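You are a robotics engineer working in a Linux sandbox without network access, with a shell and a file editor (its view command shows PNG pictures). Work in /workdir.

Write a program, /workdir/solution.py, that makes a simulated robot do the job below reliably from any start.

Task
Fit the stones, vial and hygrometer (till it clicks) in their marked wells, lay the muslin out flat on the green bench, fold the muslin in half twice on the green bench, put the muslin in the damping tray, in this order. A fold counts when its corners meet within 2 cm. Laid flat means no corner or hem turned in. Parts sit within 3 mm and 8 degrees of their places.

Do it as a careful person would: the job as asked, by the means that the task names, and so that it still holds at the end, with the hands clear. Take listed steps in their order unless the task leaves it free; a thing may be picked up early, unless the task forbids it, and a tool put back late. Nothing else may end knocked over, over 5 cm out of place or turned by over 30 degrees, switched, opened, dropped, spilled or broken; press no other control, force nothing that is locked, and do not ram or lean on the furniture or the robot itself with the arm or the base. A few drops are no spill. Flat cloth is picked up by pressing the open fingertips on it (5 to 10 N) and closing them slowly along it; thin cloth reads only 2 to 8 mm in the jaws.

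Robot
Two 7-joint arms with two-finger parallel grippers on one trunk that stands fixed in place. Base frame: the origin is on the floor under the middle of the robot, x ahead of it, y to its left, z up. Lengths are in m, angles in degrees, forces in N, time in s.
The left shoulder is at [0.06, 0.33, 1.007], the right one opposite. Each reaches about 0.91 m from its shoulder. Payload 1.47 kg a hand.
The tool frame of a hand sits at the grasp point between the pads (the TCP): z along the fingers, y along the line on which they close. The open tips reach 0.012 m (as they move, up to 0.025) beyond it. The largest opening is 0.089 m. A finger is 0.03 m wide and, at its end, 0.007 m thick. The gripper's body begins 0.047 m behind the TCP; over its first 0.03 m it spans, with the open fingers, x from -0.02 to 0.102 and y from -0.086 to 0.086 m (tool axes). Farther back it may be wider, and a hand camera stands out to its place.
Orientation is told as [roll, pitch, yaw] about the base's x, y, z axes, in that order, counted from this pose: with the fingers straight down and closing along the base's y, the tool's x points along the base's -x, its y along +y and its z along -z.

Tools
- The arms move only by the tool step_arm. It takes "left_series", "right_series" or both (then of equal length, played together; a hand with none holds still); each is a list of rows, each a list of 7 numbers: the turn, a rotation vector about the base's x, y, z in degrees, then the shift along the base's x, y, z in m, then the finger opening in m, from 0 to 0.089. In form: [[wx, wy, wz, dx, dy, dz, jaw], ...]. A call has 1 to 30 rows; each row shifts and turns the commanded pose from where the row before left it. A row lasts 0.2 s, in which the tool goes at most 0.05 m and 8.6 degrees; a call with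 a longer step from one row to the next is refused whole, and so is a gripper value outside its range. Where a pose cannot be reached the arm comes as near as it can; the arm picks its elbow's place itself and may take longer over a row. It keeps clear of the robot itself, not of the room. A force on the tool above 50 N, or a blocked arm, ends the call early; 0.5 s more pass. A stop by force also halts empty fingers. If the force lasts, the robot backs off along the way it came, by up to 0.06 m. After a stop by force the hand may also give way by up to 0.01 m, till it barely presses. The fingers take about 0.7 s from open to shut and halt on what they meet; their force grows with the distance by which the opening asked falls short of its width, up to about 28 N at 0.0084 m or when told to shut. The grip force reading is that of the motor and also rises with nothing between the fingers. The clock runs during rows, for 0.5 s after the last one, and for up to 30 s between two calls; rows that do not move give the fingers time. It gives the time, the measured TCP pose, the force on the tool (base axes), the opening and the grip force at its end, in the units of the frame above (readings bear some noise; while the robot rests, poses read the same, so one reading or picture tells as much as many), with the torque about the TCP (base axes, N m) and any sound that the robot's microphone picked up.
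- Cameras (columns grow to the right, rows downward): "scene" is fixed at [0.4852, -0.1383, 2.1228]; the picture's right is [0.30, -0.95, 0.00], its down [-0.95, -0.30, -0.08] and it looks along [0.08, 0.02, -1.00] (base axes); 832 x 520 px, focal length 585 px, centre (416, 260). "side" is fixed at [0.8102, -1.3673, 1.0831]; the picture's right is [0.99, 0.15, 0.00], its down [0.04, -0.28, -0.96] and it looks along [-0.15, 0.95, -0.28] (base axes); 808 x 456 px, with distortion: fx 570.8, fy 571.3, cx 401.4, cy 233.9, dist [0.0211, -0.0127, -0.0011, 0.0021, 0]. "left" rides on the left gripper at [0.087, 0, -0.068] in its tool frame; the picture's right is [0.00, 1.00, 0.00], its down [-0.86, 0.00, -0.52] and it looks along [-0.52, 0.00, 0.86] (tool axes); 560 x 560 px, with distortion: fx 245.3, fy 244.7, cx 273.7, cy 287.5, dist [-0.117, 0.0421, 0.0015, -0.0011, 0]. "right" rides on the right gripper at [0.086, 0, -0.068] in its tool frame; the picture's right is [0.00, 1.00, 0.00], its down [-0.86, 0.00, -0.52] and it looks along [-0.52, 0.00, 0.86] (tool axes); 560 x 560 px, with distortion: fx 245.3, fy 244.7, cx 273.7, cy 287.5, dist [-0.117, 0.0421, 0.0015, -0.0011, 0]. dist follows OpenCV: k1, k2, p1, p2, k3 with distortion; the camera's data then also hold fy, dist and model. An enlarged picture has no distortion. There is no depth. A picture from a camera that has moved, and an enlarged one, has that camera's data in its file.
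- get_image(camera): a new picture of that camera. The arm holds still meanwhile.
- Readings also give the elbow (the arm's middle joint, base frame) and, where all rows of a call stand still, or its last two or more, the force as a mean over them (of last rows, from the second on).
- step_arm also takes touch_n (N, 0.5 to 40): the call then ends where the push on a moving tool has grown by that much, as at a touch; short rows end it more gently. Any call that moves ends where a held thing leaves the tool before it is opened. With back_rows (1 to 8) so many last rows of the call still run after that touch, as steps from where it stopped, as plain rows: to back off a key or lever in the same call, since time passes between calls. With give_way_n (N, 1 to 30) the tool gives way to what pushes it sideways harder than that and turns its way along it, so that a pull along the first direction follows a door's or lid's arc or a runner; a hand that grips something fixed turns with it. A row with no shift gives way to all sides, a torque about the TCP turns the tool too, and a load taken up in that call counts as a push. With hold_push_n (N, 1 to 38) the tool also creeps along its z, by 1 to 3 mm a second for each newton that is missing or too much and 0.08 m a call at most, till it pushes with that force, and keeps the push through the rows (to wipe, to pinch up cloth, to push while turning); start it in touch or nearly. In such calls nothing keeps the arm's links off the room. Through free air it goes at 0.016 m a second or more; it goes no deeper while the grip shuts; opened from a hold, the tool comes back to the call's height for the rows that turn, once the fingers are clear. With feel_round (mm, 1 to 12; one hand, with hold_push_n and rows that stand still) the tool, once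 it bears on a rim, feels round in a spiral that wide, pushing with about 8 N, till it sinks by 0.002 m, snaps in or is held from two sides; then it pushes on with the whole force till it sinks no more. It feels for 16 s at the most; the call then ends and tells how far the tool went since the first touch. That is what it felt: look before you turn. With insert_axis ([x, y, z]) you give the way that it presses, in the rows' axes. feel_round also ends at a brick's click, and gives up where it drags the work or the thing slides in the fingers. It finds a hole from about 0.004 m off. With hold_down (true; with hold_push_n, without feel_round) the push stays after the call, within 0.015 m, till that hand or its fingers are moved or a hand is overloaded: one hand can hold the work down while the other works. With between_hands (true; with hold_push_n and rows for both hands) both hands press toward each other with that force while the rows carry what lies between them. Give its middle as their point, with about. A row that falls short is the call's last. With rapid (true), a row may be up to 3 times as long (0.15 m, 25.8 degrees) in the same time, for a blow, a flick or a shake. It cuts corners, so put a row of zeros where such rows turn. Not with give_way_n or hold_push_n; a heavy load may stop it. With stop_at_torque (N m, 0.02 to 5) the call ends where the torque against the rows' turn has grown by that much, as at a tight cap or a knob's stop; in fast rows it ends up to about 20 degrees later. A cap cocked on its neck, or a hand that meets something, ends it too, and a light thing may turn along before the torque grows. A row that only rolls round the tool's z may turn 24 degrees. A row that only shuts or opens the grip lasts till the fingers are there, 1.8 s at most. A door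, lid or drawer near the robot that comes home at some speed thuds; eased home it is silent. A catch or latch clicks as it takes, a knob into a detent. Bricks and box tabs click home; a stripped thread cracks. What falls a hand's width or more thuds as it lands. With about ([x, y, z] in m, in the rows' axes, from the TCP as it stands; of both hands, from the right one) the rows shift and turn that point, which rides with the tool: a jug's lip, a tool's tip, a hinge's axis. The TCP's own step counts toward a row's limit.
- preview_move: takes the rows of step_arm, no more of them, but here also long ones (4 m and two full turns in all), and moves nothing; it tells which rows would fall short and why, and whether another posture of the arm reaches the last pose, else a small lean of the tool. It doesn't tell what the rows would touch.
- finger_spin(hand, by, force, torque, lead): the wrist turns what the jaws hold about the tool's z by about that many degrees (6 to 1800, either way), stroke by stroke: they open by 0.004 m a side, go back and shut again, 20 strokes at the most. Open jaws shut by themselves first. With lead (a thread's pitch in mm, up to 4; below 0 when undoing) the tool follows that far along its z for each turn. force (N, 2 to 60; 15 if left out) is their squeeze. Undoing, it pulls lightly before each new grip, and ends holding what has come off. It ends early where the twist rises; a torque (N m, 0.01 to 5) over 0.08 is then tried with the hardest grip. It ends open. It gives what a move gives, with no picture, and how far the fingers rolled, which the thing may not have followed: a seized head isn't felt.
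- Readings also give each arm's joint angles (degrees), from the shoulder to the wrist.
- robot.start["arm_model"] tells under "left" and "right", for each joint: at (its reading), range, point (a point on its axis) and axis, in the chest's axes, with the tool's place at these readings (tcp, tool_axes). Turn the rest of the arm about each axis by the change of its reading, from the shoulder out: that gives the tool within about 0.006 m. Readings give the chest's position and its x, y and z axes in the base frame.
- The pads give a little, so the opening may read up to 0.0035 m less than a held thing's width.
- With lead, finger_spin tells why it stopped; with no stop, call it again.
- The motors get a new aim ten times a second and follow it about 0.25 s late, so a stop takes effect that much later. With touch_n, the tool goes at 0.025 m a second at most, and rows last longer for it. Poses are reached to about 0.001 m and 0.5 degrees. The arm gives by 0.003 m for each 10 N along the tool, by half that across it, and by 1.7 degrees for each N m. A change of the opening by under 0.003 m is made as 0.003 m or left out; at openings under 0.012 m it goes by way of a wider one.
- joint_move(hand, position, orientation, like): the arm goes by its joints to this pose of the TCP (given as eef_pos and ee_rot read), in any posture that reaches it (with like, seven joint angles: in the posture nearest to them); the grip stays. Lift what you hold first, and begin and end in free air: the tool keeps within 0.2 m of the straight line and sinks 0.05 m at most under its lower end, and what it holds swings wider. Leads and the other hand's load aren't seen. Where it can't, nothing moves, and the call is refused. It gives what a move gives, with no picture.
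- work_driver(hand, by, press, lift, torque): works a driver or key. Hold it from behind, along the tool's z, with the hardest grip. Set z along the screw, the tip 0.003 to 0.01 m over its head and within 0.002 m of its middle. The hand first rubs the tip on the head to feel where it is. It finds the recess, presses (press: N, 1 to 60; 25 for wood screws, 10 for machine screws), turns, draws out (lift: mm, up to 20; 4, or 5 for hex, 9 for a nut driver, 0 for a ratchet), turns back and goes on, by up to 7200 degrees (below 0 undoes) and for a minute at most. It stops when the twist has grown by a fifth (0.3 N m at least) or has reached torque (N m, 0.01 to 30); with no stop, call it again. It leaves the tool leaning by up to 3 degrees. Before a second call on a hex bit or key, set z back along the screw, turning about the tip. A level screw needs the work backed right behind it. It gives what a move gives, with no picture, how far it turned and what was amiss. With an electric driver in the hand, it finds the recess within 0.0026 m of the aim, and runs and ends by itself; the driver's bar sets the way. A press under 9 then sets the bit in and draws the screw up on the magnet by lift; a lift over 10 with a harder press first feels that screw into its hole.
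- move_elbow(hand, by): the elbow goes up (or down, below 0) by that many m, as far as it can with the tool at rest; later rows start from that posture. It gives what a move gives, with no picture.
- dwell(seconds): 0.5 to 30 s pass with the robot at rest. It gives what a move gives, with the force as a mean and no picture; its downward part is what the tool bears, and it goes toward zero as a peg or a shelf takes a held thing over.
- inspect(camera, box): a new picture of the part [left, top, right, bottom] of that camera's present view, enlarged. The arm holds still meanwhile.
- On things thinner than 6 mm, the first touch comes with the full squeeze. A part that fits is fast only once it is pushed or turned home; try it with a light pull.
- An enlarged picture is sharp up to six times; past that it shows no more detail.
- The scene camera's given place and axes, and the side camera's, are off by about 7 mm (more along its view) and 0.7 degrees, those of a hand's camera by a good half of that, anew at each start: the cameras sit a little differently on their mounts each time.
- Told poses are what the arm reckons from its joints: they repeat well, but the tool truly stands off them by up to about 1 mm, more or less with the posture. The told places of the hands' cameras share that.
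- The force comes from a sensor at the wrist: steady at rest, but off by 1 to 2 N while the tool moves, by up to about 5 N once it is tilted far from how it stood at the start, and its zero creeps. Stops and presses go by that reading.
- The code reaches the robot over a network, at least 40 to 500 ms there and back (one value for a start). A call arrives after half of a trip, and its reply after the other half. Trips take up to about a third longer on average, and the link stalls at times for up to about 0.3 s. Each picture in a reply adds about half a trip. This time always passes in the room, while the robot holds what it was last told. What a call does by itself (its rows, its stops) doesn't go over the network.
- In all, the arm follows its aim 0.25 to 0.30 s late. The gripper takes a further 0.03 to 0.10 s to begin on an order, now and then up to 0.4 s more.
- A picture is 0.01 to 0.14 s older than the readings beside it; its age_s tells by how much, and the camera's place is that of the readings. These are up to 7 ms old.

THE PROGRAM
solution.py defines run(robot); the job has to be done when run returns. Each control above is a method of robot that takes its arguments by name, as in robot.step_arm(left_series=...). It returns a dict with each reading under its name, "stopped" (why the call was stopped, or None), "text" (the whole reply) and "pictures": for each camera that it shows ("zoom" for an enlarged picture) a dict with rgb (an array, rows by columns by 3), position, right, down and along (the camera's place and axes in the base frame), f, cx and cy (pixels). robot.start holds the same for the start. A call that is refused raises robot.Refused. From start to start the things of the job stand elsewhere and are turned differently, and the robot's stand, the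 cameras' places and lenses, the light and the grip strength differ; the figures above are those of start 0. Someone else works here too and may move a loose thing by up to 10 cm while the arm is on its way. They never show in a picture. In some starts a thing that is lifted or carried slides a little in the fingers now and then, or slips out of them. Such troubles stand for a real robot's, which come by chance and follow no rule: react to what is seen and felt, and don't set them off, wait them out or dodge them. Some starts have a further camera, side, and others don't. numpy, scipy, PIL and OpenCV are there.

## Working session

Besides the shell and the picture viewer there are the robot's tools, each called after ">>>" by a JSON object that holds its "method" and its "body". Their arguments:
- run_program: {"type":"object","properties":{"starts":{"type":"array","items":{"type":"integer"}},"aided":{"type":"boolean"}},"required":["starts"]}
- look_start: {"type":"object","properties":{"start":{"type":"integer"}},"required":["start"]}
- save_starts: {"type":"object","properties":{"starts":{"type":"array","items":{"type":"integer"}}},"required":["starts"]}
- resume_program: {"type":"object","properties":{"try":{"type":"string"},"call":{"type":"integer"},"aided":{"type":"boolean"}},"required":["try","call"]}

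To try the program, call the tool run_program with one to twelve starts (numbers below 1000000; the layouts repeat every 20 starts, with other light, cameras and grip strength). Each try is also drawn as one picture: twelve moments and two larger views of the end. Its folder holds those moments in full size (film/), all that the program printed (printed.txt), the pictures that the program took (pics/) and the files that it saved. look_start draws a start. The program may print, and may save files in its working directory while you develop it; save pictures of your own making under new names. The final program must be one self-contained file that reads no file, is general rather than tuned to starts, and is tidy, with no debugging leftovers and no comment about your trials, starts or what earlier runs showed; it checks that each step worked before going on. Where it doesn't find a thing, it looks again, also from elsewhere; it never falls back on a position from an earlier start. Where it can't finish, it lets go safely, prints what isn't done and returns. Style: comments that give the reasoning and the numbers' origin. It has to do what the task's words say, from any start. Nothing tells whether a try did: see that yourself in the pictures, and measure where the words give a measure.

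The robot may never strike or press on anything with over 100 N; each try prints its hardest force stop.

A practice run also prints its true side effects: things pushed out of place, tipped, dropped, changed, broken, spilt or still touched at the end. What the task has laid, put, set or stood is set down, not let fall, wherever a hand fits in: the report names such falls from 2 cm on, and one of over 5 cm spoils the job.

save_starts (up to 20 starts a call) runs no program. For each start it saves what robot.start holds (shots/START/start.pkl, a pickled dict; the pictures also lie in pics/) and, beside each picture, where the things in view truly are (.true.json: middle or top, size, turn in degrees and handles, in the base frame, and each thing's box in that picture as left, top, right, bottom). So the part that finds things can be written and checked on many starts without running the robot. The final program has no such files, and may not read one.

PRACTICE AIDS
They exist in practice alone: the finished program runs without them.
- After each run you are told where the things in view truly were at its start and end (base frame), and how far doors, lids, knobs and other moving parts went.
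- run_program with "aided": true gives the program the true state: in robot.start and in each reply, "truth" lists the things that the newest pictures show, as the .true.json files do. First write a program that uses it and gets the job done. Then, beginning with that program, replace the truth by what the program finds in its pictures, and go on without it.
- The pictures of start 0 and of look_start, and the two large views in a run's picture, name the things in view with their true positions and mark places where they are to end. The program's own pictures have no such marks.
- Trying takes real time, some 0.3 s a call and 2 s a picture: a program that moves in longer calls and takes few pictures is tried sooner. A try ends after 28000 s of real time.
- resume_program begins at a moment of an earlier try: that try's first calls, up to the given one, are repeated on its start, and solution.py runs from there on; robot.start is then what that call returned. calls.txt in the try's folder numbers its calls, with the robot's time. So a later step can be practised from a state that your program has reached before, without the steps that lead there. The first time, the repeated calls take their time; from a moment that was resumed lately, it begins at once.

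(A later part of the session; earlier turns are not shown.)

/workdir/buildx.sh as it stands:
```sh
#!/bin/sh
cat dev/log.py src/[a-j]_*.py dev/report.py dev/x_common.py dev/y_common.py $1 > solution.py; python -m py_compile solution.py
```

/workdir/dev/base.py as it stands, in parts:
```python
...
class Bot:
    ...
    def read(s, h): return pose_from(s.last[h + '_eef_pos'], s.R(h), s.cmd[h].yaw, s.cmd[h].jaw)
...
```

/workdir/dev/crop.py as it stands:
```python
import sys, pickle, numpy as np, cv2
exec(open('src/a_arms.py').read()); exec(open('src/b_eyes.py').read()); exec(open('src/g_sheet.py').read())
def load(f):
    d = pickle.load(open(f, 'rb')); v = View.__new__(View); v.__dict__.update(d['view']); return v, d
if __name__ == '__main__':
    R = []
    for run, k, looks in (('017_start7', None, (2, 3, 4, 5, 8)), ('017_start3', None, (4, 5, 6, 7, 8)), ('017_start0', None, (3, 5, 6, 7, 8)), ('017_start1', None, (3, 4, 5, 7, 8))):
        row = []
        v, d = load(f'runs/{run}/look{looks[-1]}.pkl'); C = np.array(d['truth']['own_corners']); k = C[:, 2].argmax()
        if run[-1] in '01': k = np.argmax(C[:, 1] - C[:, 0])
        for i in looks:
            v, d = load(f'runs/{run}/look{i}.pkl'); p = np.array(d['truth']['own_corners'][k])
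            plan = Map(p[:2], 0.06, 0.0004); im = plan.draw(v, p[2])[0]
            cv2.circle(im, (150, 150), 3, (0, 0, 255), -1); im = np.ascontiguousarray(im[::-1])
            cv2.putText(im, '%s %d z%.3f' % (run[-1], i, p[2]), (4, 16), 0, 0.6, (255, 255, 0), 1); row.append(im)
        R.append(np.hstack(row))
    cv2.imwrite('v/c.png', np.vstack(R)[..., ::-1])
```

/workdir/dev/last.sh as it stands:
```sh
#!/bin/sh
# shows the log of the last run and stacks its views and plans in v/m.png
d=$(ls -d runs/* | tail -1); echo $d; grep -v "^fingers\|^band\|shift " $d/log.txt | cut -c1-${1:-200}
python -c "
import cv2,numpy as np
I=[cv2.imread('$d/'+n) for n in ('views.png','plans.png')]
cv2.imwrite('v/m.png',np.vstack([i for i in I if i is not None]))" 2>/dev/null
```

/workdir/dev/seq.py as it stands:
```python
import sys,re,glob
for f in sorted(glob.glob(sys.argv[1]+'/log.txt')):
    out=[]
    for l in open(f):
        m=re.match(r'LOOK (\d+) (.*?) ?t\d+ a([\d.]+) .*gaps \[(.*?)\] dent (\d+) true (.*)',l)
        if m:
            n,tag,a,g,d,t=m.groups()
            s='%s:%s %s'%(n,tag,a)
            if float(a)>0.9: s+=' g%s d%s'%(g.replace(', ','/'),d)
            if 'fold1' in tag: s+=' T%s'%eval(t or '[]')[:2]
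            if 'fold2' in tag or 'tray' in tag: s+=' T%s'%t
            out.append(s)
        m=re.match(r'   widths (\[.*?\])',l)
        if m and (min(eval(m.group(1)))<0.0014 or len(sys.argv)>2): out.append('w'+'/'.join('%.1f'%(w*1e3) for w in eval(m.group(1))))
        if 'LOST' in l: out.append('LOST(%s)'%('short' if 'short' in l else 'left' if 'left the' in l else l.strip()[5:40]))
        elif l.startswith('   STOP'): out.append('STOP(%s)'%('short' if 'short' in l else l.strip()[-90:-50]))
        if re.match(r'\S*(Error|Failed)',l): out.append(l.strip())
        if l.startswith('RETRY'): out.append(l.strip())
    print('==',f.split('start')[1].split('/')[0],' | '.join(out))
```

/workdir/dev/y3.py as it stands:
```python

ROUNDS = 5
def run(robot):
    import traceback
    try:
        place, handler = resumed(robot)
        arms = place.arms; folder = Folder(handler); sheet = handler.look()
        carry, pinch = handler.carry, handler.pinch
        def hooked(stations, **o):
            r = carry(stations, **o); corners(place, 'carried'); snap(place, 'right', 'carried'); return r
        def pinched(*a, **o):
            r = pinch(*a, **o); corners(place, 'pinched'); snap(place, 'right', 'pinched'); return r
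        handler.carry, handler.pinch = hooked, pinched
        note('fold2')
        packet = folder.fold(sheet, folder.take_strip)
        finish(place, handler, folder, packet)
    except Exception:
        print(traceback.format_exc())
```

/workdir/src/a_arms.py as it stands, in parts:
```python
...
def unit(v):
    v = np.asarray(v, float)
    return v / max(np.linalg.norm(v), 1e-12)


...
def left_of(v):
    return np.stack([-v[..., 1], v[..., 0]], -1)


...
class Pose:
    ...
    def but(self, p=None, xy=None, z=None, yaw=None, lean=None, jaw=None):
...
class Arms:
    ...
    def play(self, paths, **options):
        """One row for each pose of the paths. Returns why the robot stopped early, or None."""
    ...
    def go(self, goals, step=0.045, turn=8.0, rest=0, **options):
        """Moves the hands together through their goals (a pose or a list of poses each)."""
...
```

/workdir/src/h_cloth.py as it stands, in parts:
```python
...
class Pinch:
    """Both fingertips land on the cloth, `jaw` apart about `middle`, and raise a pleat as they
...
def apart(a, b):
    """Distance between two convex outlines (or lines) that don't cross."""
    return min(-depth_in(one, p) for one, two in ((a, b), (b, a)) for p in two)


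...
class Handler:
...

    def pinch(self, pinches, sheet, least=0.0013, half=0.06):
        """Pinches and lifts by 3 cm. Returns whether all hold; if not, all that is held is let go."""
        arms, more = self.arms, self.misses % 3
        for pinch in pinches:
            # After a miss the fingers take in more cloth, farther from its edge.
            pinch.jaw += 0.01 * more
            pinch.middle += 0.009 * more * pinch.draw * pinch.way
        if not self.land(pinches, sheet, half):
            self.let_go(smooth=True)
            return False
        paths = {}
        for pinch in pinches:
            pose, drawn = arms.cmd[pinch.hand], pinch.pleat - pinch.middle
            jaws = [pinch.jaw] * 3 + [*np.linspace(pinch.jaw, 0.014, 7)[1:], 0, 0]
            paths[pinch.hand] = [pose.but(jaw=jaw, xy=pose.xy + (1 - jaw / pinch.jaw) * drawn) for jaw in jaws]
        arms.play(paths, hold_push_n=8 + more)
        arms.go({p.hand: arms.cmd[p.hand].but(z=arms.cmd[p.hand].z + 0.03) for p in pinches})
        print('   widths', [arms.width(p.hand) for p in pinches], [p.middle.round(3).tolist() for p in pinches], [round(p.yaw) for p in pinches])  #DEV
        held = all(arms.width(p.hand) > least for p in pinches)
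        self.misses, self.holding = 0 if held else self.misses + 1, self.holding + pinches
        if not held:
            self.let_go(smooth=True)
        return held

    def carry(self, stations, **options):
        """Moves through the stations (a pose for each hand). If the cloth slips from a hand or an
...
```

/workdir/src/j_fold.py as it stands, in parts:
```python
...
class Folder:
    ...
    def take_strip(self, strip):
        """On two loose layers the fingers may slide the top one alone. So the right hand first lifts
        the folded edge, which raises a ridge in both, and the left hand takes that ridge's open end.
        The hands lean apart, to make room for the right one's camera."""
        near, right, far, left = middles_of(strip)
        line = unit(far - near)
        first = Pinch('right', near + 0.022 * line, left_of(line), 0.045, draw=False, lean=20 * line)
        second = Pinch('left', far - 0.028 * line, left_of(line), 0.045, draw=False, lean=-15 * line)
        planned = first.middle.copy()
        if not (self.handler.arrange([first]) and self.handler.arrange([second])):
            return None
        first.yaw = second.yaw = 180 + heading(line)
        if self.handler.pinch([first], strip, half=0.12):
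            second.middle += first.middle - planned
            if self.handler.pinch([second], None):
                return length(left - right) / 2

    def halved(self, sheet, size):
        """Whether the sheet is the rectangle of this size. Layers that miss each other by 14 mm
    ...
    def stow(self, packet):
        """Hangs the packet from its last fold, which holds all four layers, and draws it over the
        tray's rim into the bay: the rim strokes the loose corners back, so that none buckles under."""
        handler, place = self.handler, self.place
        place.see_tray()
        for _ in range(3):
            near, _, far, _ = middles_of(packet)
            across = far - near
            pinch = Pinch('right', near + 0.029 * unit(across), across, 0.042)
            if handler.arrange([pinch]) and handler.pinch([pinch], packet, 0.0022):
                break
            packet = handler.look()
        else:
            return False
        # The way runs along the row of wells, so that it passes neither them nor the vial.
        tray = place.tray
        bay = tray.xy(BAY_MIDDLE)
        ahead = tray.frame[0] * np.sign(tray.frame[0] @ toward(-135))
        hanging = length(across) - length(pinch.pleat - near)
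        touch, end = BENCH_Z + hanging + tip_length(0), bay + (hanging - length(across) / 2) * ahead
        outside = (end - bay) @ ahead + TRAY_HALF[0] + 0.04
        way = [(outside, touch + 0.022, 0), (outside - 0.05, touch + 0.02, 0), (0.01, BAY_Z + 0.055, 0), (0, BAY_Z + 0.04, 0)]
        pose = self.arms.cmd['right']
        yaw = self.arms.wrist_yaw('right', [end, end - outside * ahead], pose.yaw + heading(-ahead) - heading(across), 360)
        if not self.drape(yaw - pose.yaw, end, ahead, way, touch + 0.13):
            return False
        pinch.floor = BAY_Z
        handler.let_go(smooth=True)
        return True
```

```bash
cd /workdir; cat dev/rows.py dev/pairs.py dev/source.py dev/mock.py; nproc; free -g
```

```text
import sys, cv2, numpy as np
# rows.py out size cols plans.png... : each run starts a new row
out, size, cols = sys.argv[1], int(sys.argv[2]), int(sys.argv[3]); R=[]
for f in sys.argv[4:]:
    f, _, sl = f.partition('@')
    im=cv2.imread(f)
    if im is None: continue
    T=[im[i:i+375,j:j+375] for i in range(0,im.shape[0],375) for j in range(0,1500,375)]
    T=[cv2.resize(t,(size,size),interpolation=cv2.INTER_AREA) for t in T if t.any()]
    for k, t in enumerate(T): cv2.putText(t, '%s:%d' % (f.split('start')[1].split('/')[0], k + 1), (3, size - 5), 0, 0.4, (255, 255, 255), 1)
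    if sl: T = eval('T[%s]' % sl)
    R += [T[i:i+cols] for i in range(0, len(T), cols)]
cv2.imwrite(out,np.vstack([np.hstack(r+[r[0]*0]*(cols-len(r))) for r in R]))
import sys,glob,pickle,re,builtins
exec(open('dev/crop.py').read().split("if __name__")[0])
rows=[]
for run in sorted(glob.glob('runs/02[02]_start*')):
    n=1; seq=[]
    while True:
        try: v,d=load(f'{run}/look{n}.pkl')
        except FileNotFoundError: break
        n+=1
        if 'own_corners' not in d['truth']: continue
        s=Sheet(d['outline']); C=np.array(d['truth']['own_corners']); P=np.array([v.cast(p,CLOTH_Z) for p in C])[:,:2]
        if s.open>0.85: seq.append('F'); continue
        # exposed: a tip within 20 mm
        tips=np.array([c.p for c in s.corners]); D=length(P[:,None]-tips[None]); ex=D.min(1)<0.022
        ex2=D.min(1)<0.045
        out=''
        for k in range(4):
            if ex2[k] and ex2[k-1] and length(P[k]-P[k-1])>0.2:
                turn=abs(wrap(2*(heading(P[k]-P[k-1])-90))/2)
                sc=[s.corners[D[j].argmin()].score for j in (k,k-1)]
                out+='(%s%d d%d s%.1f/%.1f)'%('A' if ex[k] and ex[k-1] else 'a',turn,100*length(P[k]-P[k-1]),*sc)
        seq.append('%s:%.2f%s'%(d['tag'][:1],s.open,out))
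    t=' '.join(seq); t=re.sub(r'(F )+F','F+',t)
    print(run[5:].replace('_start',':'),t[:t.find('F')+1] if 'F' in t else t)
import sys,glob,pickle,re
exec(open('dev/crop.py').read().split("if __name__")[0])
for run in sorted(sum((glob.glob(a) for a in sys.argv[1:]),[])):
    hist=[[] for _ in range(4)]; n=0; P=None
    for l in open(run+'/log.txt'):
        if l.startswith('LOOK'):
            n=int(l.split()[1]); v,d=load(f'{run}/look{n}.pkl')
            if 'own_corners' not in d['truth']: break
            C=np.array(d['truth']['own_corners']); P=np.array([v.cast(p,CLOTH_Z) for p in C])[:,:2]; s=Sheet(d['outline'])
            if s.open>0.88:
                out=[]
                for k in range(4):
                    j=length(s.frame-P[k]).argmin()
                    out.append('%2d%s[%s]'%(1e3*length(s.frame[j]-P[k]),'^' if C[k,2]>0.737 else ' ',' '.join(hist[k])))
                print(run[5:].replace('_start',':'),n,'  '.join(out)); break
        m=re.match(r'   widths (\[.*?\]) (\[\[.*?\]\])',l)
        if m and P is not None:
            for w,p in zip(eval(m.group(1)),eval(m.group(2))):
                for k in range(4):
                    dd=length(C[k,:2]-p)
                    if dd<0.075: hist[k].append('%d:%d'%(n,dd*1e3))
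import os, sys, glob, pickle, traceback
src = open('solution.py').read(); os.makedirs('/tmp/mock', exist_ok=True)
looks = {f[5:-4]: pickle.load(open(f, 'rb'))['outline'] for f in sorted(glob.glob('runs/016*/look*.pkl') + glob.glob(sys.argv[1] + '/look*.pkl' if len(sys.argv) > 1 else 'none'))}
start = pickle.load(open('shots/7/start.pkl', 'rb')); os.chdir('/tmp/mock')
exec(src)
import builtins
SKIP, INSET, BACK, STOW = 0.008, 0.014, False, 0.005
class Robot:
    class Refused(Exception): pass
    def __init__(s):
        s.start = start; s.r = dict(start); s.t = 0; s.short = []
    def step_arm(s, touch_n=None, hold_push_n=None, **series):
        r = dict(s.r, stopped=None, text='')
        for k, rows in series.items():
            h = k.split('_')[0]; p = np.array(r[h + '_eef_pos']); R = Rotation.from_euler('xyz', r[h + '_ee_rot'], degrees=True)
            assert len(rows) <= 30
            for n, row in enumerate(rows):
                assert length(row[3:6]) <= 0.05 and length(row[:3]) <= 8.6 and np.isfinite(row).all(), row
                p = p + row[3:6]; R = Rotation.from_rotvec(row[:3], degrees=True) * R
                q = Pose.from_axes(p, R.as_matrix() @ FINGERS_DOWN, 0, 0)
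                if spare_reach(h, q) < 0.003: s.short.append((h, p.round(2), q.lean.round(), round(spare_reach(h, q), 3)))
                r[h + '_width'] = max(row[6], 0.004)
                if touch_n and (p[2] < 0.756 or (len(series) == 2 and n == 6)): r['stopped'] = 'touch'; break
            r[h + '_eef_pos'] = p; r[h + '_ee_rot'] = R.as_euler('xyz', degrees=True)
        s.r = r; return r
def make(mid=None):
    robot = Robot(); place = Workplace(robot)
    place.bench = np.array([[0.19, -0.77], [0.97, -0.77], [0.97, 0.18], [0.74, 0.41], [0.19, 0.41]]); place.tray = Tray(0.39, -0.42, 163)
    place.see_tray = lambda: None
    h = Handler(place); h.shift_seen = lambda *a: np.zeros(2)
    return robot, h
for name, outline in looks.items():
    robot, h = make(); sheet = Sheet(outline); f = Flattener(h)
    h.look_at('right', sheet.centre); what = ''
    try:
        if sheet.open > 0.93 and sheet.flat_within(0.028):
            for k in range(4): f.iron(sheet, k)
            what += 'mend ' if f.mend(sheet, False) and f.mend(sheet, True) else 'NOMEND '
            strip = Sheet(looks['016_start2/look2']); packet = Sheet(looks['016_start2/look3']); seq = iter([strip, packet])
            def look(): s = next(seq); h.look_at('right', s.centre); return s
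            h.look = look; F = Folder(h); F.halved = lambda *a: True
            what += ' fold %s' % (F.fold_twice(sheet) is not None) + ' stow %s' % F.stow(packet)
        else:
            pair = f.best_pair(sheet)
            if pair: f.lay(pair[0], sheet, pair[1]); what += ('hem ' if pair[1] else 'rough ') + str([(p.middle.round(2).tolist(), round(p.yaw)) for p in pair[0]])
            else: what += 'one'
            f.drag_out(sheet)
    except Exception: builtins.print(traceback.format_exc()); break
    builtins.print(name[4:], '%.2f' % sheet.open, what, 'SHORT %d %s' % (len(robot.short), min(robot.short, key=lambda s: s[3])) if robot.short else '')
2
               total        used        free      shared  buff/cache   available
Mem:               3           0           3           0           0           3
Swap:              0           0           0
```

```bash
cd /workdir; python dev/seq.py 'runs/022*' 2>&1 | cut -c1-900; python dev/rows.py v/m.png 150 10 runs/022_start30[1-6]/plans.png@:10 runs/022_start30[7-9]/plans.png@:10 runs/022_start31[01]/plans.png@:10
```

```text
== 300 1: 0.21 | 2:one 0.36 | 3:rough> 0.66 | 4:hem< 1.00 g5/5/12/0 d4 | 5:ironfl 1.00 g6/5/7/0 d3 | 6:fold1 0.51 T[3, 4] | 7:fold2 0.50 T[13, 15, 329, 341, 342, 354]
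== 301 1: 0.16 | 2:one 0.22 | 3: 0.21 | 4:rough> 0.39 | STOP(short) | LOST(short) | 5: 0.36 | 6:rough> 0.43 | 7:rough< 0.53 | 8:rough< 0.57 | 9:hem> 0.60 | 10:hem> 0.62 | 11:one 0.48 | 12:rough< 0.53 | 13:rough< 0.54 | 14:rough> 0.74 | 15:hem< 0.96 g6/27/8/14 d13 | 16:ironfr 0.98 g5/29/6/14 d16 | <run_path>.Failed: the muslin would not lie flat
== 302 1: 0.24 | 2:one 0.38 | 3:rough> 0.72 | 4:hem> 0.70 | 5:hem< 1.01 g5/3/25/2 d3 | 6:ironfl 1.02 g5/3/0/2 d2 | 7:fold1 0.52 T[2, 10] | 8:fold2 0.48 T[10, 10, 322, 327, 330, 335]
== 303 1: 0.16 | 2:one 0.36 | 3:rough< 0.37 | 4:rough> 0.41 | 5:rough> 0.45 | 6:rough< 0.57 | 7:rough< 0.67 | 8:hem> 0.90 | 9:hem< 0.94 g1/15/1/4 d15 | 10:hem> 0.84 | 11:hem< 0.82 | 12:hem< 0.83 | 13:one 0.47 | 14:rough> 0.47 | 15:rough< 0.47 | 16:rough< 0.46 | <run_path>.Failed: the muslin would not lie flat
== 304 1: 0.16 | 2:one 0.30 | 3:rough> 0.39 | 4:rough< 0.43 | 5:rough> 0.59 | 6:hem< 0.97 g12/2/4/0 d15 | 7:hem< 0.97 g4/7/0/2 d7 | 8:hem> 1.01 g2/4/0/3 d3 | 9:fold1 0.52 T[5, 7] | 10:fold2 0.50 T[14, 23, 321, 331, 344, 354]
== 305 1: 0.20 | 2:one 0.24 | 3:one 0.31 | 4:rough> 0.47 | 5: 0.47 | w0.0/2.2 | 6: 0.47 | STOP(short) | 7:rough> 0.49 | 8:one 0.35 | 9:rough> 0.50 | 10:rough< 0.51 | 11:rough< 0.99 g3/3/4/0 d5 | 12:fold1 0.51 T[4, 11] | 13:fold2 0.50 T[3, 9, 334, 337, 343, 346]
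== 306 1: 0.18 | 2:one 0.33 | 3:rough< 0.51 | 4:rough> 0.45 | STOP(short) | 5:rough> 0.73 | 6:hem< 0.88 | 7:hem> 0.91 g9/5/0/17 d8 | STOP(short) | 8:hem> 0.94 g3/7/0/13 d3 | 9:ironnl 0.92 g2/7/0/13 d2 | 10:ironnl 0.92 g2/8/0/10 d3 | STOP(short) | 11:hem> 0.94 g6/6/0/12 d3 | 12:ironnl 0.94 g4/6/0/13 d2 | 13:ironnl 0.93 g3/6/0/12 d2 | 14:hem< 0.82 | 15:one 0.34 | 16:rough< 0.46 | <run_path>.Failed: the muslin would not lie flat
== 307 1: 0.16 | 2:one 0.35 | 3:one 0.37 | 4:rough> 0.37 | 5:rough< 0.36 | 6:rough< 0.45 | 7:rough> 0.92 g13/11/5/7 d10 | 8:hem> 0.93 g11/16/0/11 d10 | 9:ironfr 0.93 g12/8/0/11 d12 | 10:ironnr 0.96 g9/3/0/8 d6 | 11:ironnr 0.97 g7/3/0/8 d6 | 12:ironnl 0.95 g3/3/0/1 d5 | 13:hem< 0.85 | w2.0/0.9 | 14: 0.85 | 15:hem> 0.89 | 16:one 0.67 | <run_path>.Failed: the muslin would not lie flat
== 308 STOP(short) | 1: 0.18 | 2:one 0.25 | 3:one 0.32 | 4:rough< 0.29 | 5:rough> 0.37 | 6:rough< 0.65 | w0.8/2.0 | 7: 0.63 | 8:rough> 0.52 | 9:rough< 0.96 g8/8/7/1 d6 | 10:ironnr 0.97 g2/7/7/2 d5 | 11:hem> 0.98 g3/8/12/1 d3 | 12:ironfl 0.99 g2/8/12/2 d3 | 13:ironfl 1.00 g2/8/13/1 d3 | 14:ironfr 0.99 g2/5/11/1 d3 | 15:hem> 0.97 g13/5/26/10 d15 | STOP(short) | LOST(short) | 16: 0.35 | <run_path>.Failed: the muslin would not lie flat
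== 309 1: 0.20 | w0.8 | 2:one 0.21 | 3:one 0.45 | 4:rough< 0.56 | 5:hem> 0.98 g10/2/0/5 d3 | 6:ironnr 1.00 g2/5/0/3 d3 | 7:fold1 0.51 T[4, 8] | 8:fold2 0.49 T[12, 21, 304, 315, 323, 334]
== 310 1: 0.18 | 2:one 0.28 | 3:rough< 0.28 | 4:rough> 0.66 | 5:hem< 0.99 g13/1/13/0 d7 | 6:ironfl 1.00 g12/1/3/0 d3 | 7:ironnr 1.00 g12/2/3/0 d4 | 8:ironnr 1.00 g12/2/3/0 d3 | 9:hem< 1.00 g15/1/4/0 d3 | 10:ironnr 1.01 g14/1/4/0 d3 | 11:ironnr 1.01 g11/1/4/0 d3 | 12:hem< 0.99 g14/4/11/0 d8 | 13:ironnr 1.01 g7/2/5/0 d3 | 14:fold1 0.52 T[4, 6] | 15:fold2 0.49 T[4, 4, 319, 320, 322, 323]
== 311 1: 0.22 | 2:one 0.35 | 3:rough> 0.59 | 4:rough< 0.62 | 5:hem> 0.94 g7/15/26/30 d10 | 6:ironnl 0.96 g4/13/19/18 d9 | 7:ironfl 0.95 g6/13/23/15 d9 | 8:ironfl 0.95 g7/14/20/14 d8 | 9:ironnl 0.98 g3/13/19/6 d7 | 10:ironfr 0.97 g3/1/25/4 d11 | 11:flip> 0.83 | 12:hem> 0.82 | STOP(ow 1 (left hand): the held thing left th) | w0.0/2.9 | 13: 0.80 | 14:hem< 0.88 | STOP(w 1 (right hand): the held thing left th) | w2.0/0.0 | 15: 0.87 | 16:hem> 0.92 g18/4/5/14 d19 | <run_path>.Failed: the muslin would not lie flat[ WARN:0@0.006] global loadsave.cpp:275 findDecoder imread_('runs/022_start30[1-6]/plans.png'): can't open/read file: check file path/integrity
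[ WARN:0@0.006] global loadsave.cpp:275 findDecoder imread_('runs/022_start30[7-9]/plans.png'): can't open/read file: check file path/integrity
[ WARN:0@0.006] global loadsave.cpp:275 findDecoder imread_('runs/022_start31[01]/plans.png'): can't open/read file: check file path/integrity
Traceback (most recent call last):
  File "/workdir/dev/rows.py", line 13, in <module>
    cv2.imwrite(out,np.vstack([np.hstack(r+[r[0]*0]*(cols-len(r))) for r in R]))
                    ~~~~~~~~~^^^^^^^^^^^^^^^^^^^^^^^^^^^^^^^^^^^^^^^^^^^^^^^^^^
ValueError: need at least one array to concatenate
```

View /workdir/v/m.png

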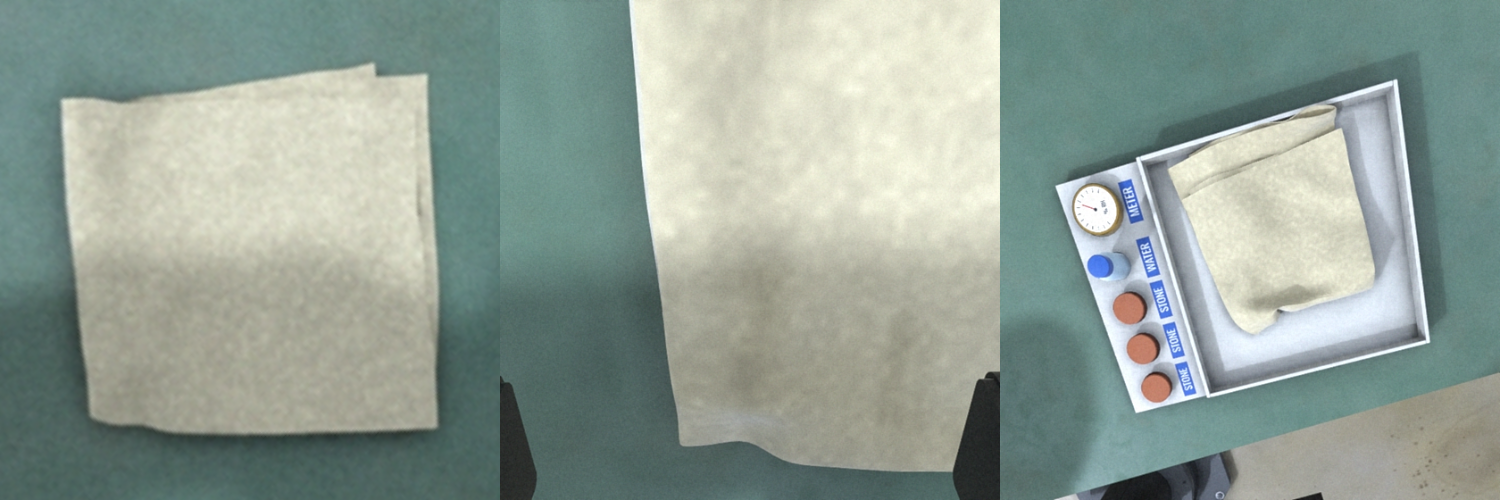

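```bash
cd /workdir; python dev/rows.py v/m.png 150 10 $(for s in 301 302 303 304 305 306 307 308 309 310 311; do echo runs/022_start$s/plans.png@:10; done)
```

```text
(no output)
```

View /workdir/v/m.png

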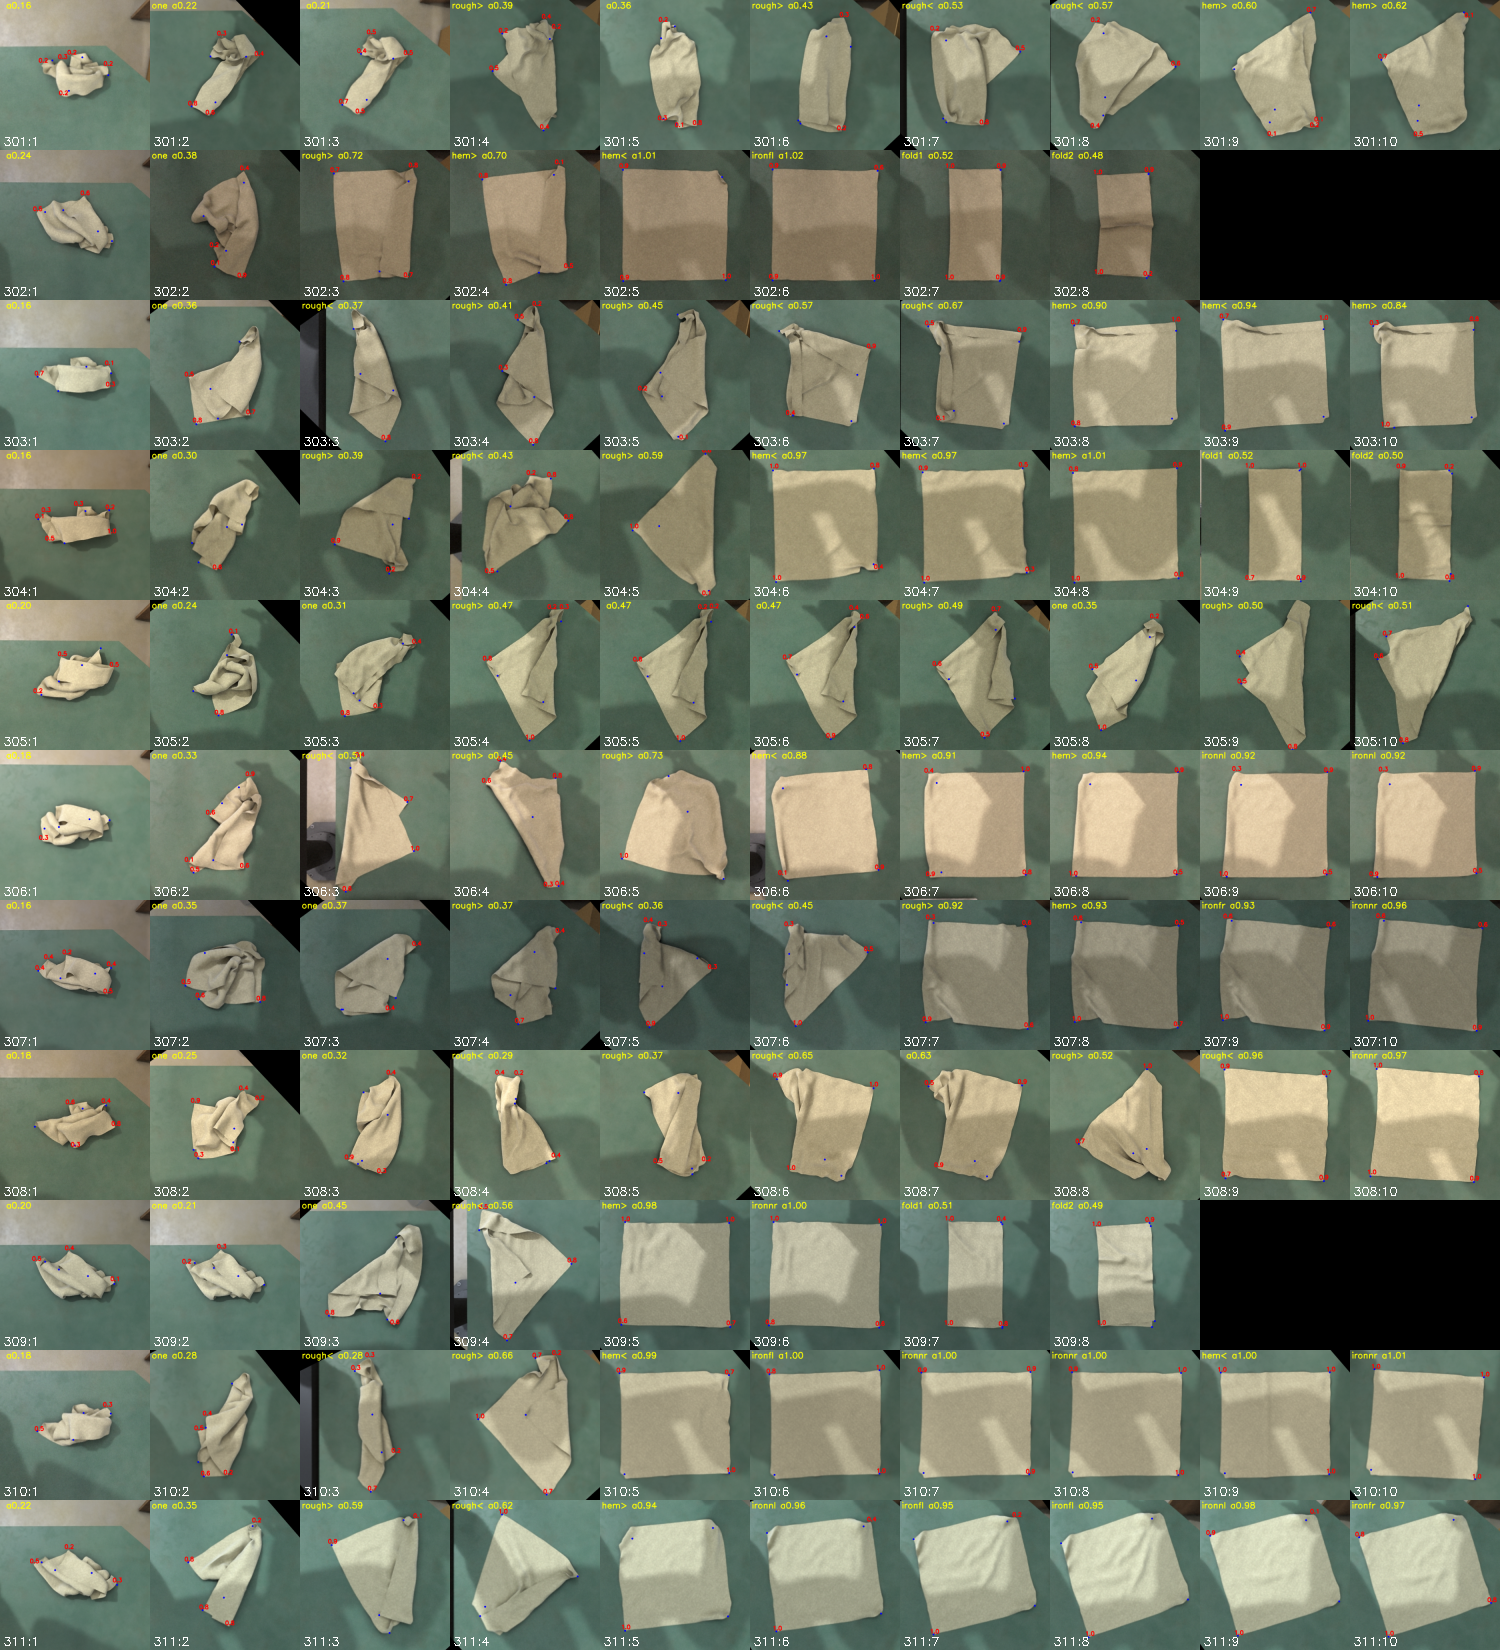

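```bash
cd /workdir; for r in 027 028; do cat runs/${r}_start300/log.txt | cut -c1-260; echo; done; cp runs/028_start300/views.png v/m.png
```

```text
fingers left [ 1.   2.7 -1.3] 0.14
fingers right [ 1.6 -1.1 -3.8] 0.14
band -0.211 0.39 middle 0.089 near 0.33
LOOK 1  t449 a0.51 0.5 size [167, 167, 353, 354] gaps [1, 6, 7, 0] dent 4 true [3, 4, 352, 355, 355, 358]
   shift right [-2.  0.] 0.85
   widths [0.0019] [[0.426, 0.089]] [181]
TRUE pinched [[547, -81, 731], [550, -79, 731], [553, 267, 731], [551, 263, 732]] sides [4, 346, 5, 344] top 0.775 [0.0866, 0.0019]
   widths [0.0027] [[0.543, 0.091]] [181]
TRUE pinched [[576, -47, 731], [576, -47, 731], [578, 243, 731], [578, 230, 731]] sides [0, 290, 13, 277] top 0.785 [0.0027, 0.0019]
TRUE carried [[774, 165, 739], [774, 167, 742], [742, 188, 731], [732, 188, 751]] sides [4, 40, 22, 49] top 0.915 [0.0027, 0.0019]
TRUE carried [[579, 181, 733], [577, 177, 732], [587, 193, 731], [560, 199, 733]] sides [5, 19, 28, 26] top 0.764 [0.003, 0.0023]
LOOK 2 fold2 t510 a0.27 0.27 size [163, 191, 178, 188] gaps [6, 5, 10, 2] dent 1 true [5, 14, 19, 26, 27, 28]
   fit 198 0.93 0.29
   shift right [0. 0.] 0.99
   widths [0.003] [[0.441, 0.097]] [274]
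TRUE pinched [[583, 185, 733], [582, 181, 732], [593, 198, 731], [567, 202, 733]] sides [4, 20, 26, 23] top 0.777 [0.0889, 0.003]
TRUE carried [[638, -421, 755], [641, -432, 749], [648, -418, 731], [593, -457, 746]] sides [13, 24, 69, 58] top 0.902 [0.0889, 0.003]
TRUE carried [[554, -410, 741], [559, -420, 742], [583, -404, 738], [589, -444, 738]] sides [11, 29, 40, 49] top 0.771 [0.0889, 0.003]
stow True
LOOK 3 tray t551 a0.44 0.24 size [228, 228, 228, 228] gaps [1, 1, 1, 1] dent 0 true [12, 28, 31, 39, 40, 50]
cat: runs/027_start300/log.txt: No such file or directory
```

View /workdir/v/m.png

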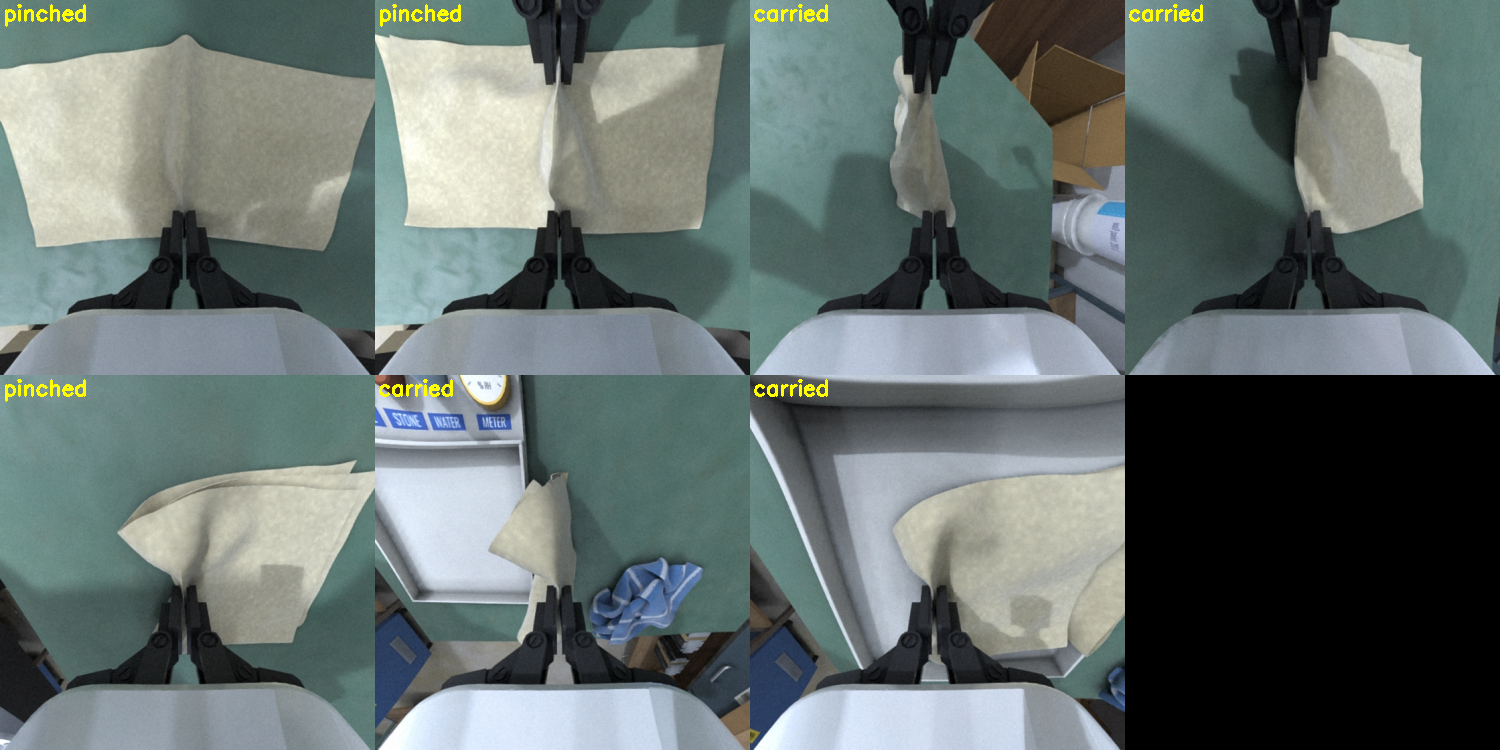

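```bash
cd /workdir; python - <<'E'
import re
p='src/h_cloth.py'; s=open(p).read()
s=s.replace('''    def pinch(self, pinches, sheet, least=0.0013, half=0.06):
        """Pinches and lifts by 3 cm. Returns whether all hold; if not, all that is held is let go."""''','''    def pinch(self, pinches, sheet, least=0.0013, half=0.06, press=True):
        """Pinches and lifts by 3 cm. Returns whether all hold; if not, all that is held is let go.
        A ridge that already stands is taken without pressing, which could slide its layers apart."""''')
s=s.replace('''            pose, drawn = arms.cmd[pinch.hand], pinch.pleat - pinch.middle
''','''            pose, drawn = arms.cmd[pinch.hand], pinch.pleat - pinch.middle
            pose = pose if press else pose.but(z=pose.z + 0.005)
''')
s=s.replace("        arms.play(paths, hold_push_n=8 + more)\n","        arms.play(paths, **({'hold_push_n': 8 + more} if press else {}))\n")
open(p,'w').write(s)
p='src/j_fold.py'; s=open(p).read()
s=s.replace('''        if self.handler.pinch([first], strip, half=0.12):
            second.middle += first.middle - planned
            if self.handler.pinch([second], None):
''','''        if self.handler.pinch([first], strip, half=0.12):
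            pose = self.arms.cmd['right']
            self.handler.carry([{'right': pose.but(xy=pose.xy - DRAG * line)}], step=0.01)
            second.middle += first.middle - planned - DRAG * line
            if self.handler.pinch([second], None, press=False):
''')
s=s.replace("second = Pinch('left', far - 0.028 * line, left_of(line), 0.045,","second = Pinch('left', far - 0.028 * line, left_of(line), 0.06,")
s=s.replace("pinch = Pinch('right', near + 0.029 * unit(across), across, 0.042)","pinch = Pinch('right', near + 0.014 * unit(across), across, 0.045, lean=-4 * unit(across))")
open(p,'w').write(s)
E
sed -i 's/^ROUNDS = 5/ROUNDS = 5; DRAG = 0.035/' dev/y3.py; sed -i "s/snap(place, 'right', 'carried'); return r/snap(place, 'right', 'carried'); snap(place, 'scene', 'carried', [330, 130, 530, 330]); return r/" dev/y3.py; ./buildx.sh dev/y3.py
```

```text
(no output)
```

```bash
cd /workdir; sed -i 's/lean=-4 \* unit(across)/lean=4 * unit(across)/' src/j_fold.py; ./buildx.sh dev/y3.py
```

```text
(no output)
```

>>> {"method": "resume_program", "body": {"try": "022_start300", "call": 265, "aided": true}}

```text
start 300: the program ran to its end; ended at 561 s after 66 calls; force stops 0; side effects: none; picture: runs/029_start300/film.png
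truly, at the start (base frame, m): damping tray middle [0.473, -0.455, 0.745], turned -3.0 degrees; clay stone middle [0.413, -0.562, 0.749], turned 177.0 degrees; clay stone middle [0.416, -0.494, 0.749], turned 177.0 degrees; clay stone middle [0.419, -0.427, 0.749], turned 177.0 degrees; water vial middle [0.528, -0.458, 0.774], turned 177.0 degrees; hygrometer middle [0.523, -0.558, 0.748], turned -3.0 degrees; muslin middle [0.637, 0.291, 0.752], its own corners [[0.654, 0.315, 0.734], [0.727, 0.339, 0.746], [0.583, 0.263, 0.768], [0.489, 0.279, 0.734]], 21% lying open; green bench top [0.68, -0.18, 0.73], turned -90.0 degrees; damper top [0.471, -0.498, 0.737], turned -3.0 degrees
truly, at the end (base frame, m): damping tray middle [0.473, -0.455, 0.745], turned -3.0 degrees; clay stone middle [0.471, -0.324, 0.749], turned 177.0 degrees; clay stone middle [0.428, -0.321, 0.749], turned -176.0 degrees; clay stone middle [0.383, -0.32, 0.749], turned 177.0 degrees; water vial middle [0.514, -0.326, 0.774], turned 177.0 degrees; hygrometer middle [0.567, -0.329, 0.748], turned -3.0 degrees; muslin middle [0.495, -0.495, 0.741], its own corners [[0.58, -0.415, 0.739], [0.582, -0.418, 0.739], [0.583, -0.414, 0.738], [0.572, -0.485, 0.737]], 25% lying open; green bench top [0.68, -0.18, 0.73], turned -90.0 degrees; damper top [0.471, -0.498, 0.737], turned -3.0 degrees
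```

```bash
cd /workdir; dev/last.sh
```

```text
runs/029_start300
LOOK 1  t449 a0.51 0.5 size [167, 167, 353, 354] gaps [1, 6, 7, 0] dent 4 true [3, 4, 352, 355, 355, 358]
   widths [0.0023] [[0.427, 0.089]] [181]
TRUE pinched [[550, -81, 731], [552, -79, 731], [555, 263, 731], [554, 261, 732]] sides [3, 342, 2, 342] top 0.771 [0.0866, 0.0023]
TRUE carried [[545, -58, 731], [546, -56, 731], [547, 241, 731], [545, 238, 732]] sides [2, 297, 4, 296] top 0.771 [0.0866, 0.0023]
   widths [0.003] [[0.509, 0.09]] [181]
TRUE pinched [[550, -46, 731], [551, -44, 731], [558, 219, 731], [557, 211, 731]] sides [2, 263, 8, 257] top 0.793 [0.003, 0.0023]
TRUE carried [[775, 185, 745], [770, 186, 744], [763, 196, 741], [743, 196, 756]] sides [5, 13, 25, 36] top 0.918 [0.003, 0.0023]
TRUE carried [[575, 193, 732], [576, 191, 731], [574, 198, 731], [562, 198, 731]] sides [2, 7, 12, 14] top 0.766 [0.003, 0.0023]
LOOK 2 fold2 t518 a0.26 0.26 size [168, 175, 180, 182] gaps [0, 2, 6, 2] dent 1 true [2, 4, 6, 12, 13, 14]
   fit 199 0.9 0.32
   widths [0.0034] [[0.426, 0.096]] [277]
TRUE pinched [[589, 197, 732], [590, 196, 731], [589, 202, 731], [576, 202, 731]] sides [2, 6, 13, 14] top 0.773 [0.087, 0.0034]
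TRUE carried [[630, -438, 731], [629, -439, 731], [614, -442, 731], [608, -453, 731]] sides [1, 15, 13, 27] top 0.907 [0.087, 0.0034]
TRUE carried [[582, -416, 739], [583, -420, 739], [585, -415, 738], [574, -485, 737]] sides [4, 5, 71, 69] top 0.768 [0.087, 0.0034]
stow True
LOOK 3 tray t560 a0.44 0.25 size [228, 228, 228, 228] gaps [1, 1, 1, 1] dent 0 true [3, 4, 4, 68, 70, 72]
```

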